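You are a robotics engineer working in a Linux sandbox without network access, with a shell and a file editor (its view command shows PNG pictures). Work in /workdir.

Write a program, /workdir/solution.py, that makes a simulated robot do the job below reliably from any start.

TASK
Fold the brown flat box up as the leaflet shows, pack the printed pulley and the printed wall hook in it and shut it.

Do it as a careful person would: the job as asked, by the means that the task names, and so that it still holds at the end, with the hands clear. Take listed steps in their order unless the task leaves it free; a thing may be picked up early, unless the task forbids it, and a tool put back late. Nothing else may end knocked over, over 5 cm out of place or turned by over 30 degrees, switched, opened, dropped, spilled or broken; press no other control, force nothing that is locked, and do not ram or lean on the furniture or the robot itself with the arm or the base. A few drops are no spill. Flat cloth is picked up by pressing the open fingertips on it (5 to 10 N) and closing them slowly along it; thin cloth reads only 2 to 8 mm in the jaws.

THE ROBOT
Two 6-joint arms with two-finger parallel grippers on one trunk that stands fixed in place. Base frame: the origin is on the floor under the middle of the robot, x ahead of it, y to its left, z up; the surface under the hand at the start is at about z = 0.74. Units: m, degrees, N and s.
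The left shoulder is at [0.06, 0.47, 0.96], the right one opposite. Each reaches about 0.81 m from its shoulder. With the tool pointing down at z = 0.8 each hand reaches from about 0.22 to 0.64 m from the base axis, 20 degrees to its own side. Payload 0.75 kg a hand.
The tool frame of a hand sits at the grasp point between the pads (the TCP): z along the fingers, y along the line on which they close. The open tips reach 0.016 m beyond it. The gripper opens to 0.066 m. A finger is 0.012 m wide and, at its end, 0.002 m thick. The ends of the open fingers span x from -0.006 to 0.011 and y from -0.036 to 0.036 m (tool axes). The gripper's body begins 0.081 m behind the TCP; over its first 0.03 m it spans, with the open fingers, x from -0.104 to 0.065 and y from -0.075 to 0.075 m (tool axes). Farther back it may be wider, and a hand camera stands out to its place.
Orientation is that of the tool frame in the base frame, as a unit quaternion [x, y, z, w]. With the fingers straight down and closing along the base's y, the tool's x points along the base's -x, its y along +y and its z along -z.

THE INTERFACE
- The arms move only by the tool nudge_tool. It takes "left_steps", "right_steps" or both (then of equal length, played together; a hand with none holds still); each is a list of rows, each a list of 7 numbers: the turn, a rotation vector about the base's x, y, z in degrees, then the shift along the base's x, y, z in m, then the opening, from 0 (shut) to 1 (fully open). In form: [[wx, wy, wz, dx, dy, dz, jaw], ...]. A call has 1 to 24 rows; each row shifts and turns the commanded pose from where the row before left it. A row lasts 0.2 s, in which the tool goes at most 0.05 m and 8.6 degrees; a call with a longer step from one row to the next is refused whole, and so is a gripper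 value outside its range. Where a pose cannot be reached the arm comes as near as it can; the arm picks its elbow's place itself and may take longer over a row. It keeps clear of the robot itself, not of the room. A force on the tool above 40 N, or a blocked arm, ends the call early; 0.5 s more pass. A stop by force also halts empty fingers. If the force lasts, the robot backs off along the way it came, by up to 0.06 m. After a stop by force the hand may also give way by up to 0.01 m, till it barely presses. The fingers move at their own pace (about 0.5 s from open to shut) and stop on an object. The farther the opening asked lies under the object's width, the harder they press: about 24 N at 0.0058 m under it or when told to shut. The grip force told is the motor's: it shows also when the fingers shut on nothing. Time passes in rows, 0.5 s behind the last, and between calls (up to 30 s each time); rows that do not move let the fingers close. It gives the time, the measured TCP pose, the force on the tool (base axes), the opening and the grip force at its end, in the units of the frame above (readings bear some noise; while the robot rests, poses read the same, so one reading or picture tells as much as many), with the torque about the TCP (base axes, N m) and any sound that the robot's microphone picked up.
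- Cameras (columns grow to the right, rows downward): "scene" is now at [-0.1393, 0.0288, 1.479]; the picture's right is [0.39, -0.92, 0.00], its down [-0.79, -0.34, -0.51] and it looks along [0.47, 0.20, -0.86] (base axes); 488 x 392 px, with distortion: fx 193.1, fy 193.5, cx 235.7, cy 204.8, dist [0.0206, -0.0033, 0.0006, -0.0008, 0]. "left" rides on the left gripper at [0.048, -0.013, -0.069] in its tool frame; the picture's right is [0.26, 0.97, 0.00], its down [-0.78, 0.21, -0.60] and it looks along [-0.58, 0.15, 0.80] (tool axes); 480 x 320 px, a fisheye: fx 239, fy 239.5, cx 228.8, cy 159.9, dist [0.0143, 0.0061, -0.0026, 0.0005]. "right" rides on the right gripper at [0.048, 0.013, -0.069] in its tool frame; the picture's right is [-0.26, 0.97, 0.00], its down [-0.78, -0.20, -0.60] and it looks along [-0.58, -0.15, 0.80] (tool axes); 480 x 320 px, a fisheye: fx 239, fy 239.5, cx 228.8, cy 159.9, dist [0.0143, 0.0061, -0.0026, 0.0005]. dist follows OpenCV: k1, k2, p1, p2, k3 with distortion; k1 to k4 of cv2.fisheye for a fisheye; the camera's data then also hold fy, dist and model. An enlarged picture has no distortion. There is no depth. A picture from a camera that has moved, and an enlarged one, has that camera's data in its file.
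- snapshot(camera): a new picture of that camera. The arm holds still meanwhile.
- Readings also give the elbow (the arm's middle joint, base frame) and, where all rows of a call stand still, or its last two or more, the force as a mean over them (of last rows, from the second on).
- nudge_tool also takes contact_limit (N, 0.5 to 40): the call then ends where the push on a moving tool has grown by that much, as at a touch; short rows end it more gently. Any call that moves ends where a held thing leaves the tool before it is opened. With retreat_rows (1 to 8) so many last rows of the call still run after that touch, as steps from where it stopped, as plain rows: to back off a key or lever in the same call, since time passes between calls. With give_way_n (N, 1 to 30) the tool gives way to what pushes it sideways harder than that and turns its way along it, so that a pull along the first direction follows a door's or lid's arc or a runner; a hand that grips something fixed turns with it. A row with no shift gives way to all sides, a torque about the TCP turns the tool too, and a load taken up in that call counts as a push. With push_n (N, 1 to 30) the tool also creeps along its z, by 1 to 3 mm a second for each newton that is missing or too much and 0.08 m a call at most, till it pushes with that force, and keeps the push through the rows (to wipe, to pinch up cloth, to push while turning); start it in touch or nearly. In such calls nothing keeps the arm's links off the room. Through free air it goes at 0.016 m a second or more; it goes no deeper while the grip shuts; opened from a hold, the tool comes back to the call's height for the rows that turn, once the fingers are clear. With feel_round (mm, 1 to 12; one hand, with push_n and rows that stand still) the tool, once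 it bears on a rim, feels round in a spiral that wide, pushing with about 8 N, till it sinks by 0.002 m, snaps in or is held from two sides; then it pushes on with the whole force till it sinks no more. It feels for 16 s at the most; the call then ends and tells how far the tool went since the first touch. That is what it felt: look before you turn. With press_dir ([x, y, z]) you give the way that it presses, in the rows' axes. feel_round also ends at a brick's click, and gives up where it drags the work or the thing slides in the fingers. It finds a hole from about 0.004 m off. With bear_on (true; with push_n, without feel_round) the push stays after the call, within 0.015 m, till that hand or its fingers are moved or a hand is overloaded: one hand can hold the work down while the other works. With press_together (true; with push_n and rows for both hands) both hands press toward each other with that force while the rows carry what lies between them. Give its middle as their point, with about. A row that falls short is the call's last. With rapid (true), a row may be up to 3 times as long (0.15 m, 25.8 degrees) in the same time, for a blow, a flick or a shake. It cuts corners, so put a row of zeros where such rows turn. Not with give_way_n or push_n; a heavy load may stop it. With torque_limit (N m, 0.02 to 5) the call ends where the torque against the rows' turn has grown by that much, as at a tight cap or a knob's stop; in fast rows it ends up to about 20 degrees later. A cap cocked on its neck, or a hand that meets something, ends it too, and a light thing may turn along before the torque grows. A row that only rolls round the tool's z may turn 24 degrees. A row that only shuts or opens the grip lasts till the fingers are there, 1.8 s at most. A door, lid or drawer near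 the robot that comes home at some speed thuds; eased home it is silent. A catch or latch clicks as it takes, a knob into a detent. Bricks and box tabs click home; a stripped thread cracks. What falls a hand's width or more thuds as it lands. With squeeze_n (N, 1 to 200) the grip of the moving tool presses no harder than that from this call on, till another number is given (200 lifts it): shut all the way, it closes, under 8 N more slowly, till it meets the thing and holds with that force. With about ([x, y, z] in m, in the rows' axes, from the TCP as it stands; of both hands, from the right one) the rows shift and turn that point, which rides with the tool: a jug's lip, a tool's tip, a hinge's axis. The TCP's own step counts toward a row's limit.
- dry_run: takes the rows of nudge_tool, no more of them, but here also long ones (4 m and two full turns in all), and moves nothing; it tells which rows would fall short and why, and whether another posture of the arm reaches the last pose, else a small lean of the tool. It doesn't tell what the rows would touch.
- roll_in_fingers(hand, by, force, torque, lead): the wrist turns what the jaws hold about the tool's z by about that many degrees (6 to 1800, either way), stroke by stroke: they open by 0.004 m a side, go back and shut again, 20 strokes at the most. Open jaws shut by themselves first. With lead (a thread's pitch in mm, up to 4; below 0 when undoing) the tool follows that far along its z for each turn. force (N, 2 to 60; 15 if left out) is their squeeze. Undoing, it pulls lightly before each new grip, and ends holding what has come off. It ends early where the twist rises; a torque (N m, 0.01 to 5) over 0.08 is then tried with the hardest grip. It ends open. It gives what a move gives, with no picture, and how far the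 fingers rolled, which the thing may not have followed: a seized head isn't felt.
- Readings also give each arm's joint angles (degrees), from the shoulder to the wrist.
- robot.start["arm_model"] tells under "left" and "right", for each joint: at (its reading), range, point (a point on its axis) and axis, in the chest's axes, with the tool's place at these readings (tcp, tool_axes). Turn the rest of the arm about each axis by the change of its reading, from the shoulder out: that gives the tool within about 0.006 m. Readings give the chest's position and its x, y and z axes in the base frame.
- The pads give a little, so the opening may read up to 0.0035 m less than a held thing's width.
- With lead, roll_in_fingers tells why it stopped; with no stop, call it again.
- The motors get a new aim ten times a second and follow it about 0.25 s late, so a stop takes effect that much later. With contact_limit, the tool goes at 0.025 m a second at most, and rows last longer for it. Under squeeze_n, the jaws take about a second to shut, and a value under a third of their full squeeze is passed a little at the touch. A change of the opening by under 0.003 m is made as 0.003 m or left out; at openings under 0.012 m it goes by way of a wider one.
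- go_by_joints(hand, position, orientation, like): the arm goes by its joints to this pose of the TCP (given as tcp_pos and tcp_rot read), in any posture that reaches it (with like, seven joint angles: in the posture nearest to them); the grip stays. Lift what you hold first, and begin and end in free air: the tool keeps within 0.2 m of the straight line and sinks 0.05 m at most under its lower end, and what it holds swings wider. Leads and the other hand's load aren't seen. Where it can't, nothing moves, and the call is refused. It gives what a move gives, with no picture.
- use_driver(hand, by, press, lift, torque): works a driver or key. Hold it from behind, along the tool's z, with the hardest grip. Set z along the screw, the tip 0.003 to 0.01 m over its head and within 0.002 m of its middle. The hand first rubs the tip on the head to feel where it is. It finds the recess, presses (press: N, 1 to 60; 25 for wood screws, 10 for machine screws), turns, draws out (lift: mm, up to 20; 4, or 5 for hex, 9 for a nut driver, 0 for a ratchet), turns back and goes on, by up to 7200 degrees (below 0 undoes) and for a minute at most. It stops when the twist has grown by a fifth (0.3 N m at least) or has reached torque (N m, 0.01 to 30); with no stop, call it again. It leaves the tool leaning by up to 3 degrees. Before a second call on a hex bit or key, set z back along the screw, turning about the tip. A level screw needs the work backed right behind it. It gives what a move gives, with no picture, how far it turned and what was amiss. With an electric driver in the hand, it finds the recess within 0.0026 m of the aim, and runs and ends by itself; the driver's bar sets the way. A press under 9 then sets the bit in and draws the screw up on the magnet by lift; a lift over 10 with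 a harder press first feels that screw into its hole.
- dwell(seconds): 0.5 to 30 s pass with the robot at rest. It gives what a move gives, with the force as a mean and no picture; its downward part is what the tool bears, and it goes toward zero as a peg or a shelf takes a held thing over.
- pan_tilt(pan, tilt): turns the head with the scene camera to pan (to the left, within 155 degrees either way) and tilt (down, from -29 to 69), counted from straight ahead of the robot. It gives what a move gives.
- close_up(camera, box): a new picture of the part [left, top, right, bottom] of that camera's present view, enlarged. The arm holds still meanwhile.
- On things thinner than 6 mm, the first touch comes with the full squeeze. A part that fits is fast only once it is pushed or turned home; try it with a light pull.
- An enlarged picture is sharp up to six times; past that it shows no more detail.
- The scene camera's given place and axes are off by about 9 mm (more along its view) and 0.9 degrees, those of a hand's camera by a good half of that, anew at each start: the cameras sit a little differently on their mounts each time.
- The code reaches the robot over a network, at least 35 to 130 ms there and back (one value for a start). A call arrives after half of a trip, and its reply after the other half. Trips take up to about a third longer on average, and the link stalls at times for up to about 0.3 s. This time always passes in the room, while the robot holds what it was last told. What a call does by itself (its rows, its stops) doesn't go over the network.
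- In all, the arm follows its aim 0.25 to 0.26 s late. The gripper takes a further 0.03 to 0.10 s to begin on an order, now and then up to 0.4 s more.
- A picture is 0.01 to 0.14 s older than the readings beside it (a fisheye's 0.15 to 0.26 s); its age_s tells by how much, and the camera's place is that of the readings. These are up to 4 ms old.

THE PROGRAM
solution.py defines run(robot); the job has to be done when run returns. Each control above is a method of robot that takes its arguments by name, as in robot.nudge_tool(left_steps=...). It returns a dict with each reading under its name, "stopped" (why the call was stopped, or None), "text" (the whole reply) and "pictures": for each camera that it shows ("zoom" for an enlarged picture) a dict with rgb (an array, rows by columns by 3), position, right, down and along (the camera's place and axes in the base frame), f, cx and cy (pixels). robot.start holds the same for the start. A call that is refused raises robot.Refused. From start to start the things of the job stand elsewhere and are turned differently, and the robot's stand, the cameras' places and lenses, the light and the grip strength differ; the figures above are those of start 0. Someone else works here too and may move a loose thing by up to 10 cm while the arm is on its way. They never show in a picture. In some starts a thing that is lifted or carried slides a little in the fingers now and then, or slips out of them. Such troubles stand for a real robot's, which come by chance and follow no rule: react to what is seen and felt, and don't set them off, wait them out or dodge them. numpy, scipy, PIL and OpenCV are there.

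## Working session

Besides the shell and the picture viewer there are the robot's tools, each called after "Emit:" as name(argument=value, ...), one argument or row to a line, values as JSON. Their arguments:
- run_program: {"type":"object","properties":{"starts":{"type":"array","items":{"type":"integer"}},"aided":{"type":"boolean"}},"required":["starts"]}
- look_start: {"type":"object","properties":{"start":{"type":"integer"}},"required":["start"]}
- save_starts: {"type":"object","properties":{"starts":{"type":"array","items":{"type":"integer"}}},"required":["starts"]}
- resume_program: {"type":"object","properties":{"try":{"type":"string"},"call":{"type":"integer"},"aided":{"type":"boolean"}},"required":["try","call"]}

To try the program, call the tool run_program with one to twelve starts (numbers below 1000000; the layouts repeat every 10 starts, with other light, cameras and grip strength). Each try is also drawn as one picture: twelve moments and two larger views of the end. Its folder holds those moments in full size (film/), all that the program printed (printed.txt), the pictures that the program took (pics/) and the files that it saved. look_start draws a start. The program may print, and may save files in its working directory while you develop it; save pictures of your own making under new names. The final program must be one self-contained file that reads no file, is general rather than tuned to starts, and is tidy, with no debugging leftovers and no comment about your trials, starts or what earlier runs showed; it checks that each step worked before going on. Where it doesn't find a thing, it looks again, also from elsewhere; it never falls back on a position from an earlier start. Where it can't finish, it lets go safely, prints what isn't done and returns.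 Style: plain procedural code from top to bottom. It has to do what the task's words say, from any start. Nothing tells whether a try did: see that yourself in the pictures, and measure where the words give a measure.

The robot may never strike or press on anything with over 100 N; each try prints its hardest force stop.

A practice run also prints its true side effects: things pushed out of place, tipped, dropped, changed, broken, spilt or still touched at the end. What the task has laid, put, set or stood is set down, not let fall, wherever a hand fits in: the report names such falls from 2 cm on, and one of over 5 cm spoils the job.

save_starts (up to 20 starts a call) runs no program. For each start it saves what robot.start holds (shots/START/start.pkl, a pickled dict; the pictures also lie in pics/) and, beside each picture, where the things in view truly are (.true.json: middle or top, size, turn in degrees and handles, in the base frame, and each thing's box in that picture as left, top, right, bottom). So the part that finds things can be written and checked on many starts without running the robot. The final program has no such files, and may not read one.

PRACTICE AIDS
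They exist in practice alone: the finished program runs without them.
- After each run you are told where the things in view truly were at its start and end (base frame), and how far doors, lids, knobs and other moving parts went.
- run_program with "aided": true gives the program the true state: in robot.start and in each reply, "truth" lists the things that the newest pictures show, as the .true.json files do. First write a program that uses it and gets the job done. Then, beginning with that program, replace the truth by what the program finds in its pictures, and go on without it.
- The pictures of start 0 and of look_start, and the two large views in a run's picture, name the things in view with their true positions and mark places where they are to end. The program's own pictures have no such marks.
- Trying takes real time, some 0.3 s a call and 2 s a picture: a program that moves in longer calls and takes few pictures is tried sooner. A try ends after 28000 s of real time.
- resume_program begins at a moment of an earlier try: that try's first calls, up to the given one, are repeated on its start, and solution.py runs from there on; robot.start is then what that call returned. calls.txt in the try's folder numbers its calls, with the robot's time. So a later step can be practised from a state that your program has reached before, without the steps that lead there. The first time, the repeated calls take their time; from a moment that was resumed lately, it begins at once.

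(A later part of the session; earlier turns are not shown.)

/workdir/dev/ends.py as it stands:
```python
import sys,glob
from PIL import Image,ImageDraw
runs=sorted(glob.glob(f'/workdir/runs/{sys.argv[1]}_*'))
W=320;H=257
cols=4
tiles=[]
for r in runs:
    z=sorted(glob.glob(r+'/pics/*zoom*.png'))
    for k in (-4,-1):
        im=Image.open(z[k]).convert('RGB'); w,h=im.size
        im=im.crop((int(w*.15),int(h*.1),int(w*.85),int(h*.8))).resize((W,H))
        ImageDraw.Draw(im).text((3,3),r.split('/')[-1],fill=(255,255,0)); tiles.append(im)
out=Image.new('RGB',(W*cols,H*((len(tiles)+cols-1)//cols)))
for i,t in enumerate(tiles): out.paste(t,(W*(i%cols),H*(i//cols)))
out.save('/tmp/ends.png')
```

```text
truly, at the end (base frame, m): brown flat box middle [0.418, 0.027, 0.741], turned -176.0 degrees; printed pulley middle [0.391, 0.021, 0.752], turned 142.0 degrees; printed wall hook middle [0.458, 0.02, 0.752], turned -86.0 degrees; brown flat box wall top middle [0.413, 0.101, 0.79], turned to 89.2 degrees (shut 90.0, open 0.0); brown flat box front wall middle [0.412, 0.104, 0.766], turned to 89.4 degrees (shut 90.0, open 0.0); brown flat box inner wall middle [0.413, 0.097, 0.766], turned to 90.0 degrees (shut 90.0, open 0.0); brown flat box lid flap middle [0.413, 0.092, 0.763], turned to 84.5 degrees (shut 90.0, open 0.0); brown flat box lid middle [0.419, 0.02, 0.786], turned to 95.1 degrees (shut 90.0, open 0.0); pin cap middle [0.375, 0.345, 0.746], turned 90.0 degrees; folded teal t-shirt middle [0.392, -0.515, 0.771], turned -89.0 degrees; brown flat box right side middle [0.337, 0.021, 0.766], turned to 89.7 degrees (shut 90.0, open 0.0); brown flat box right lid wing middle [0.343, 0.017, 0.768], turned to 92.8 degrees (shut 90.0, open 0.0); folded teal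 t-shirt middle [0.395, -0.51, 0.75], turned -91.0 degrees; gear crank middle [0.445, 0.372, 0.754], turned -90.0 degrees; brown flat box left lid wing middle [0.495, 0.028, 0.768], turned to 91.1 degrees (shut 90.0, open 0.0); brown flat box left side middle [0.5, 0.033, 0.766], turned to 89.7 degrees (shut 90.0, open 0.0)
truly, parts that move: brown flat box lid turns from 90 (shut) to 0 (open) degrees: 0 at the start, -10.1 to 95.1 on the way, 95.1 at the end; brown flat box right lid wing turns from 90 (shut) to 0 (open) degrees: 0 at the start, 0 to 157.2 on the way, 92.8 at the end; brown flat box back wall turns from 90 (shut) to 0 (open) degrees: -0 at the start, -1.1 to 90.6 on the way, 87.5 at the end; brown flat box right back ear turns from 90 (shut) to 0 (open) degrees: 0 at the start, -3.2 to 149.2 on the way, 89.9 at the end; brown flat box lid flap turns from 90 (shut) to 0 (open) degrees: 0 at the start, -23.1 to 97.8 on the way, 84.5 at the end; brown flat box left lid wing turns from 90 (shut) to 0 (open) degrees: 0 at the start, -0.4 to 154.1 on the way, 91.1 at the end; brown flat box left back ear turns from 90 (shut) to 0 (open) degrees: 0 at the start, -0.5 to 149.9 on the way, 89.9 at the end; brown flat box right side turns from 90 (shut) to 0 (open) degrees: 0 at the start, 0 to 136.1 on the way, 89.7 at the end
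The box is folded, packed and shut.

start 804436: the program ran to its end; ended at 940 s after 460 calls; force stops 0; side effects: none; picture: runs/109_start804436/film.png
truly, at the start (base frame, m): brown flat box middle [0.434, 0.014, 0.741], turned 170.0 degrees; printed pulley middle [0.652, 0.134, 0.749], turned 99.0 degrees; brown flat box inside top [0.434, 0.012, 0.743], turned 170.0 degrees; printed wall hook middle [0.566, -0.216, 0.749], turned -100.0 degrees; planet gear middle [0.385, 0.695, 0.752], turned 101.0 degrees; brown flat box lid middle [0.4, -0.179, 0.741], turned to 0.0 degrees (shut 90.0, open 0.0); brown flat box lid flap middle [0.385, -0.269, 0.741], turned to 0.0 degrees (shut 90.0, open 0.0); planet gear middle [0.41, 0.772, 0.752], turned 112.0 degrees; brown flat box right lid wing middle [0.306, -0.166, 0.741], turned to 0.0 degrees (shut 90.0, open 0.0); brown flat box left lid wing middle [0.494, -0.199, 0.741], turned to 0.0 degrees (shut 90.0, open 0.0); brown flat box back wall middle [0.417, -0.085, 0.741], turned to -0.0 degrees (shut 90.0, open 0.0); brown flat box right back ear middle [0.313, -0.067, 0.741], turned to 0.0 degrees (shut 90.0, open 0.0); sun gear middle [0.385, 0.535, 0.769], turned -83.0 degrees; brown flat box left back ear middle [0.521, -0.103, 0.741], turned to 0.0 degrees (shut 90.0, open 0.0); ring gear middle [0.56, 0.715, 0.748], turned -90.0 degrees; brown flat box right side middle [0.33, 0.032, 0.741], turned to -0.0 degrees (shut 90.0, open 0.0)
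truly, at the end (base frame, m): brown flat box middle [0.422, 0.054, 0.741], turned -176.0 degrees; printed pulley middle [0.391, 0.045, 0.752], turned 141.0 degrees; brown flat box inside top [0.422, 0.053, 0.743], turned -176.0 degrees; brown flat box wall top middle [0.417, 0.128, 0.789], turned to 90.7 degrees (shut 90.0, open 0.0); brown flat box front wall middle [0.416, 0.131, 0.766], turned to 89.4 degrees (shut 90.0, open 0.0); brown flat box inner wall middle [0.417, 0.124, 0.766], turned to 89.5 degrees (shut 90.0, open 0.0); brown flat box lid flap middle [0.417, 0.12, 0.766], turned to 84.4 degrees (shut 90.0, open 0.0); brown flat box lid middle [0.423, 0.047, 0.788], turned to 94.0 degrees (shut 90.0, open 0.0); brown flat box right lid wing middle [0.347, 0.044, 0.769], turned to 93.4 degrees (shut 90.0, open 0.0); brown flat box right side middle [0.341, 0.048, 0.766], turned to 89.5 degrees (shut 90.0, open 0.0); folded teal t-shirt middle [0.392, -0.515, 0.771], turned -89.0 degrees; brown flat box left lid wing middle [0.499, 0.056, 0.769], turned to 90.7 degrees (shut 90.0, open 0.0); brown flat box left side middle [0.504, 0.061, 0.766], turned to 89.5 degrees (shut 90.0, open 0.0); folded teal t-shirt middle [0.395, -0.51, 0.75], turned -91.0 degrees; gear crank middle [0.445, 0.372, 0.754], turned -90.0 degrees; brown flat box back wall middle [0.428, -0.023, 0.766], turned to 87.5 degrees (shut 90.0, open 0.0)
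truly, parts that move: brown flat box lid turns from 90 (shut) to 0 (open) degrees: 0 at the start, -7.1 to 94 on the way, 94 at the end; brown flat box lid flap turns from 90 (shut) to 0 (open) degrees: 0 at the start, -11 to 101.4 on the way, 84.4 at the end; brown flat box right lid wing turns from 90 (shut) to 0 (open) degrees: 0 at the start, 0 to 158.5 on the way, 93.4 at the end; brown flat box left lid wing turns from 90 (shut) to 0 (open) degrees: 0 at the start, 0 to 157.5 on the way, 90.7 at the end; brown flat box back wall turns from 90 (shut) to 0 (open) degrees: -0 at the start, -1.2 to 90.6 on the way, 87.5 at the end; brown flat box right back ear turns from 90 (shut) to 0 (open) degrees: 0 at the start, -1.7 to 149.7 on the way, 89.4 at the end; brown flat box left back ear turns from 90 (shut) to 0 (open) degrees: 0 at the start, -2.6 to 151.6 on the way, 89.4 at the end; brown flat box right side turns from 90 (shut) to 0 (open) degrees: -0 at the start, -0 to 135.2 on the way, 89.5 at the end
The box is folded, packed and shut.

start 69127: the program ran to its end; ended at 952 s after 498 calls; force stops 0; side effects: none; picture: runs/109_start69127/film.png
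truly, at the start (base frame, m): brown flat box middle [0.483, 0.05, 0.742], turned 164.0 degrees; printed pulley middle [0.656, 0.1, 0.749], turned 90.0 degrees; brown flat box inside top [0.483, 0.048, 0.743], turned 164.0 degrees; printed wall hook middle [0.639, -0.081, 0.749], turned -109.0 degrees; brown flat box right lid wing middle [0.337, -0.115, 0.741], turned to 0.0 degrees (shut 90.0, open 0.0); brown flat box right front ear middle [0.41, 0.178, 0.741], turned to 0.0 degrees (shut 90.0, open 0.0); brown flat box lid middle [0.429, -0.139, 0.741], turned to 0.0 degrees (shut 90.0, open 0.0); brown flat box lid flap middle [0.404, -0.226, 0.741], turned to 0.0 degrees (shut 90.0, open 0.0); brown flat box right side middle [0.382, 0.079, 0.742], turned to 0.0 degrees (shut 90.0, open 0.0); brown flat box right back ear middle [0.354, -0.017, 0.742], turned to 0.0 degrees (shut 90.0, open 0.0); pin cap middle [0.375, 0.345, 0.746], turned 90.0 degrees; brown flat box front wall middle [0.511, 0.147, 0.741], turned to 0.0 degrees (shut 90.0, open 0.0); brown flat box wall top middle [0.519, 0.173, 0.741], turned to 0.0 degrees (shut 90.0, open 0.0); brown flat box back wall middle [0.456, -0.047, 0.741], turned to -0.0 degrees (shut 90.0, open 0.0); brown flat box inner wall middle [0.526, 0.199, 0.741], turned to 0.0 degrees (shut 90.0, open 0.0); gear crank middle [0.445, 0.372, 0.754], turned -90.0 degrees
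truly, at the end (base frame, m): brown flat box middle [0.413, 0.061, 0.741], turned -176.0 degrees; printed pulley middle [0.381, 0.051, 0.752], turned 125.0 degrees; brown flat box wall top middle [0.407, 0.134, 0.79], turned to 90.1 degrees (shut 90.0, open 0.0); brown flat box front wall middle [0.407, 0.138, 0.766], turned to 89.5 degrees (shut 90.0, open 0.0); brown flat box inner wall middle [0.408, 0.131, 0.766], turned to 90.4 degrees (shut 90.0, open 0.0); brown flat box lid flap middle [0.408, 0.127, 0.767], turned to 84.3 degrees (shut 90.0, open 0.0); brown flat box lid middle [0.413, 0.054, 0.788], turned to 93.8 degrees (shut 90.0, open 0.0); brown flat box right lid wing middle [0.337, 0.051, 0.769], turned to 91.9 degrees (shut 90.0, open 0.0); brown flat box right side middle [0.331, 0.055, 0.766], turned to 89.5 degrees (shut 90.0, open 0.0); folded teal t-shirt middle [0.392, -0.515, 0.771], turned -89.0 degrees; brown flat box left lid wing middle [0.49, 0.062, 0.769], turned to 91.0 degrees (shut 90.0, open 0.0); brown flat box left side middle [0.494, 0.067, 0.766], turned to 89.5 degrees (shut 90.0, open 0.0); folded teal t-shirt middle [0.395, -0.511, 0.75], turned -91.0 degrees; gear crank middle [0.445, 0.372, 0.754], turned -90.0 degrees; brown flat box back wall middle [0.419, -0.017, 0.766], turned to 87.4 degrees (shut 90.0, open 0.0); three-armed bridge middle [0.588, 0.365, 0.746], turned -90.0 degrees
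truly, parts that move: brown flat box right lid wing turns from 90 (shut) to 0 (open) degrees: 0 at the start, 0 to 155.6 on the way, 91.9 at the end; brown flat box right front ear turns from 90 (shut) to 0 (open) degrees: 0 at the start, -2.2 to 124.2 on the way, 89.6 at the end; brown flat box lid turns from 90 (shut) to 0 (open) degrees: 0 at the start, -9.9 to 93.8 on the way, 93.8 at the end; brown flat box lid flap turns from 90 (shut) to 0 (open) degrees: 0 at the start, -24.2 to 96.8 on the way, 84.3 at the end; brown flat box right side turns from 90 (shut) to 0 (open) degrees: 0 at the start, 0 to 133.6 on the way, 89.5 at the end; brown flat box right back ear turns from 90 (shut) to 0 (open) degrees: 0 at the start, -0.6 to 151.2 on the way, 89.5 at the end; brown flat box front wall turns from 90 (shut) to 0 (open) degrees: 0 at the start, -0.2 to 95.8 on the way, 89.5 at the end; brown flat box wall top turns from 90 (shut) to 0 (open) degrees: 0 at the start, -0.2 to 97.9 on the way, 90.1 at the end
The box is folded, packed and shut.

start 377558: the program ran to its end; ended at 977 s after 501 calls; force stops 0; side effects: none; picture: runs/109_start377558/film.png
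truly, at the start (base frame, m): brown flat box middle [0.479, 0.078, 0.741], turned 162.0 degrees; printed pulley middle [0.655, 0.1, 0.749], turned 90.0 degrees; brown flat box inside top [0.479, 0.076, 0.743], turned 162.0 degrees; printed wall hook middle [0.652, -0.205, 0.749], turned -60.0 degrees; brown flat box right lid wing middle [0.327, -0.082, 0.741], turned to 0.0 degrees (shut 90.0, open 0.0); brown flat box lid middle [0.418, -0.109, 0.741], turned to 0.0 degrees (shut 90.0, open 0.0); brown flat box right side middle [0.379, 0.11, 0.741], turned to -0.0 degrees (shut 90.0, open 0.0); brown flat box lid flap middle [0.39, -0.195, 0.741], turned to 0.0 degrees (shut 90.0, open 0.0); brown flat box right front ear middle [0.411, 0.208, 0.741], turned to -0.0 degrees (shut 90.0, open 0.0); brown flat box right back ear middle [0.348, 0.015, 0.741], turned to 0.0 degrees (shut 90.0, open 0.0); brown flat box back wall middle [0.448, -0.018, 0.741], turned to -0.0 degrees (shut 90.0, open 0.0); brown flat box left lid wing middle [0.508, -0.142, 0.741], turned to 0.0 degrees (shut 90.0, open 0.0); pin cap middle [0.375, 0.345, 0.746], turned 90.0 degrees; brown flat box front wall middle [0.511, 0.173, 0.741], turned to -0.0 degrees (shut 90.0, open 0.0); brown flat box wall top middle [0.519, 0.199, 0.741], turned to -0.0 degrees (shut 90.0, open 0.0); brown flat box left back ear middle [0.548, -0.051, 0.741], turned to 0.0 degrees (shut 90.0, open 0.0)
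truly, at the end (base frame, m): brown flat box middle [0.419, 0.053, 0.741], turned -177.0 degrees; printed pulley middle [0.394, 0.047, 0.752], turned 137.0 degrees; brown flat box wall top middle [0.415, 0.127, 0.789], turned to 90.9 degrees (shut 90.0, open 0.0); brown flat box front wall middle [0.414, 0.13, 0.766], turned to 89.5 degrees (shut 90.0, open 0.0); brown flat box inner wall middle [0.415, 0.123, 0.766], turned to 89.5 degrees (shut 90.0, open 0.0); brown flat box lid flap middle [0.415, 0.119, 0.766], turned to 84.1 degrees (shut 90.0, open 0.0); brown flat box lid middle [0.42, 0.046, 0.787], turned to 94.2 degrees (shut 90.0, open 0.0); brown flat box right lid wing middle [0.343, 0.044, 0.769], turned to 93.0 degrees (shut 90.0, open 0.0); brown flat box right side middle [0.338, 0.048, 0.766], turned to 89.5 degrees (shut 90.0, open 0.0); folded teal t-shirt middle [0.392, -0.515, 0.771], turned -89.0 degrees; folded teal t-shirt middle [0.395, -0.51, 0.75], turned -91.0 degrees; brown flat box left side middle [0.501, 0.058, 0.766], turned to 89.5 degrees (shut 90.0, open 0.0); gear crank middle [0.445, 0.372, 0.754], turned -90.0 degrees; brown flat box back wall middle [0.424, -0.024, 0.766], turned to 87.5 degrees (shut 90.0, open 0.0); three-armed bridge middle [0.587, 0.365, 0.746], turned -90.0 degrees; sun gear middle [0.385, 0.535, 0.769], turned -83.0 degrees
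truly, parts that move: brown flat box right lid wing turns from 90 (shut) to 0 (open) degrees: 0 at the start, 0 to 157.6 on the way, 93 at the end; brown flat box lid turns from 90 (shut) to 0 (open) degrees: 0 at the start, -7.6 to 94.2 on the way, 94.2 at the end; brown flat box right side turns from 90 (shut) to 0 (open) degrees: -0 at the start, -0 to 136.7 on the way, 89.5 at the end; brown flat box lid flap turns from 90 (shut) to 0 (open) degrees: 0 at the start, -25.3 to 97.1 on the way, 84.1 at the end; brown flat box right front ear turns from 90 (shut) to 0 (open) degrees: -0 at the start, -4.5 to 128.4 on the way, 89.6 at the end; brown flat box right back ear turns from 90 (shut) to 0 (open) degrees: 0 at the start, -4.5 to 149.3 on the way, 89.5 at the end; brown flat box back wall turns from 90 (shut) to 0 (open) degrees: -0 at the start, -1.1 to 90.6 on the way, 87.5 at the end; brown flat box left lid wing turns from 90 (shut) to 0 (open) degrees: 0 at the start, 0 to 155.5 on the way, 91.9 at the end
The box is folded, packed and shut.

start 250619: the program ran to its end; ended at 896 s after 457 calls; force stops 0; side effects: none; picture: runs/109_start250619/film.png
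truly, at the start (base frame, m): brown flat box middle [0.421, -0.054, 0.741], turned -165.0 degrees; printed pulley middle [0.597, 0.15, 0.749], turned 81.0 degrees; brown flat box inside top [0.422, -0.055, 0.743], turned -165.0 degrees; printed wall hook middle [0.649, -0.184, 0.749], turned -116.0 degrees; brown flat box right back ear middle [0.345, -0.177, 0.741], turned to 0.0 degrees (shut 90.0, open 0.0); brown flat box back wall middle [0.447, -0.151, 0.741], turned to -0.0 degrees (shut 90.0, open 0.0); brown flat box right lid wing middle [0.38, -0.271, 0.741], turned to 0.0 degrees (shut 90.0, open 0.0); planet gear middle [0.385, 0.695, 0.752], turned 101.0 degrees; brown flat box right side middle [0.319, -0.08, 0.741], turned to -0.0 degrees (shut 90.0, open 0.0); brown flat box lid middle [0.471, -0.244, 0.741], turned to 0.0 degrees (shut 90.0, open 0.0); planet gear middle [0.41, 0.772, 0.752], turned 112.0 degrees; sun gear middle [0.385, 0.535, 0.769], turned -83.0 degrees; brown flat box left back ear middle [0.549, -0.124, 0.741], turned to 0.0 degrees (shut 90.0, open 0.0); brown flat box lid flap middle [0.494, -0.332, 0.741], turned to 0.0 degrees (shut 90.0, open 0.0); brown flat box left lid wing middle [0.564, -0.222, 0.741], turned to 0.0 degrees (shut 90.0, open 0.0); brown flat box left side middle [0.524, -0.027, 0.741], turned to -0.0 degrees (shut 90.0, open 0.0)
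truly, at the end (base frame, m): brown flat box middle [0.407, 0.046, 0.741], turned -178.0 degrees; printed pulley middle [0.373, 0.039, 0.752], turned 107.0 degrees; brown flat box wall top middle [0.405, 0.12, 0.79], turned to 90.0 degrees (shut 90.0, open 0.0); brown flat box front wall middle [0.405, 0.123, 0.766], turned to 89.4 degrees (shut 90.0, open 0.0); brown flat box lid flap middle [0.405, 0.111, 0.769], turned to 86.6 degrees (shut 90.0, open 0.0); brown flat box inner wall middle [0.405, 0.116, 0.766], turned to 89.1 degrees (shut 90.0, open 0.0); brown flat box lid middle [0.408, 0.039, 0.789], turned to 93.0 degrees (shut 90.0, open 0.0); brown flat box right lid wing middle [0.332, 0.039, 0.771], turned to 93.8 degrees (shut 90.0, open 0.0); brown flat box right side middle [0.326, 0.043, 0.766], turned to 89.3 degrees (shut 90.0, open 0.0); folded teal t-shirt middle [0.392, -0.515, 0.771], turned -89.0 degrees; brown flat box left side middle [0.489, 0.049, 0.766], turned to 89.3 degrees (shut 90.0, open 0.0); folded teal t-shirt middle [0.395, -0.511, 0.75], turned -91.0 degrees; gear crank middle [0.445, 0.372, 0.754], turned -90.0 degrees; brown flat box back wall middle [0.41, -0.031, 0.766], turned to 87.4 degrees (shut 90.0, open 0.0); three-armed bridge middle [0.588, 0.365, 0.746], turned -90.0 degrees; sun gear middle [0.385, 0.535, 0.769], turned -83.0 degrees
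truly, parts that move: brown flat box right back ear turns from 90 (shut) to 0 (open) degrees: 0 at the start, -1.7 to 147.2 on the way, 89.4 at the end; brown flat box back wall turns from 90 (shut) to 0 (open) degrees: -0 at the start, -1.2 to 90.6 on the way, 87.4 at the end; brown flat box right lid wing turns from 90 (shut) to 0 (open) degrees: 0 at the start, 0 to 158.8 on the way, 93.8 at the end; brown flat box right side turns from 90 (shut) to 0 (open) degrees: -0 at the start, -0 to 135.2 on the way, 89.3 at the end; brown flat box lid turns from 90 (shut) to 0 (open) degrees: 0 at the start, -8.3 to 93 on the way, 93 at the end; brown flat box left back ear turns from 90 (shut) to 0 (open) degrees: 0 at the start, -0.6 to 151.7 on the way, 89.4 at the end; brown flat box lid flap turns from 90 (shut) to 0 (open) degrees: 0 at the start, -29.2 to 99 on the way, 86.6 at the end; brown flat box left lid wing turns from 90 (shut) to 0 (open) degrees: 0 at the start, -0.3 to 157.5 on the way, 93.3 at the end
The box is folded, packed and shut.
```

```bash
cd /workdir; python3 dev/ends.py 109; for d in runs/109_*; do echo "$d: $(cat $d/printed.txt | tr '\n' ' ' | cut -c1-200)"; done; head -5 runs/109_start40573/calls.txt | cut -c1-200; grep -il "thud\|left the tool" runs/109_*/calls.txt; cmp solution.py <(cat src/*.py) && echo same; cp solution.py /workdir/dev/final_109.py
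```

```text
runs/109_start13795: The box is folded, packed and shut. 
runs/109_start250619: The box is folded, packed and shut. 
runs/109_start264810: The box is folded, packed and shut. 
runs/109_start377558: The box is folded, packed and shut. 
runs/109_start40573: The box is folded, packed and shut. 
runs/109_start586044: The box is folded, packed and shut. 
runs/109_start69127: The box is folded, packed and shut. 
runs/109_start73951: The box is folded, packed and shut. 
runs/109_start804436: The box is folded, packed and shut. 
runs/109_start918262: The box is folded, packed and shut. 
1 3.0 s nudge_tool
2 4.1 s pan_tilt
3 4.1 s snapshot
4 4.3 s close_up
5 7.5 s nudge_tool
same
```

View /tmp/ends.png

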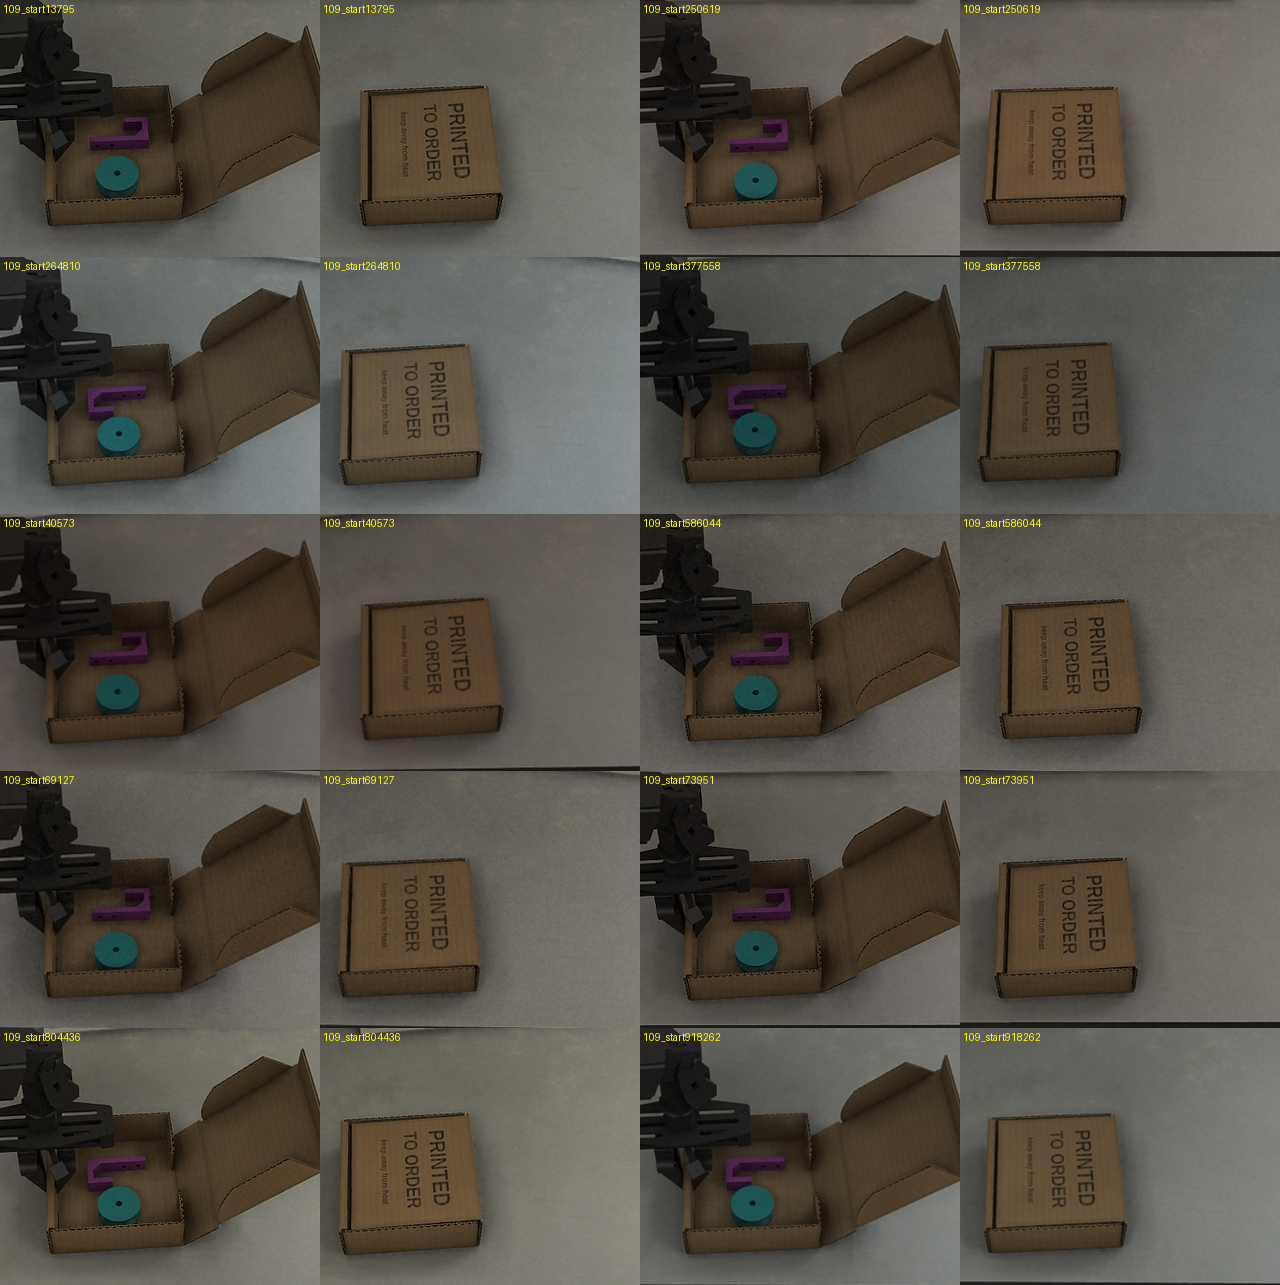

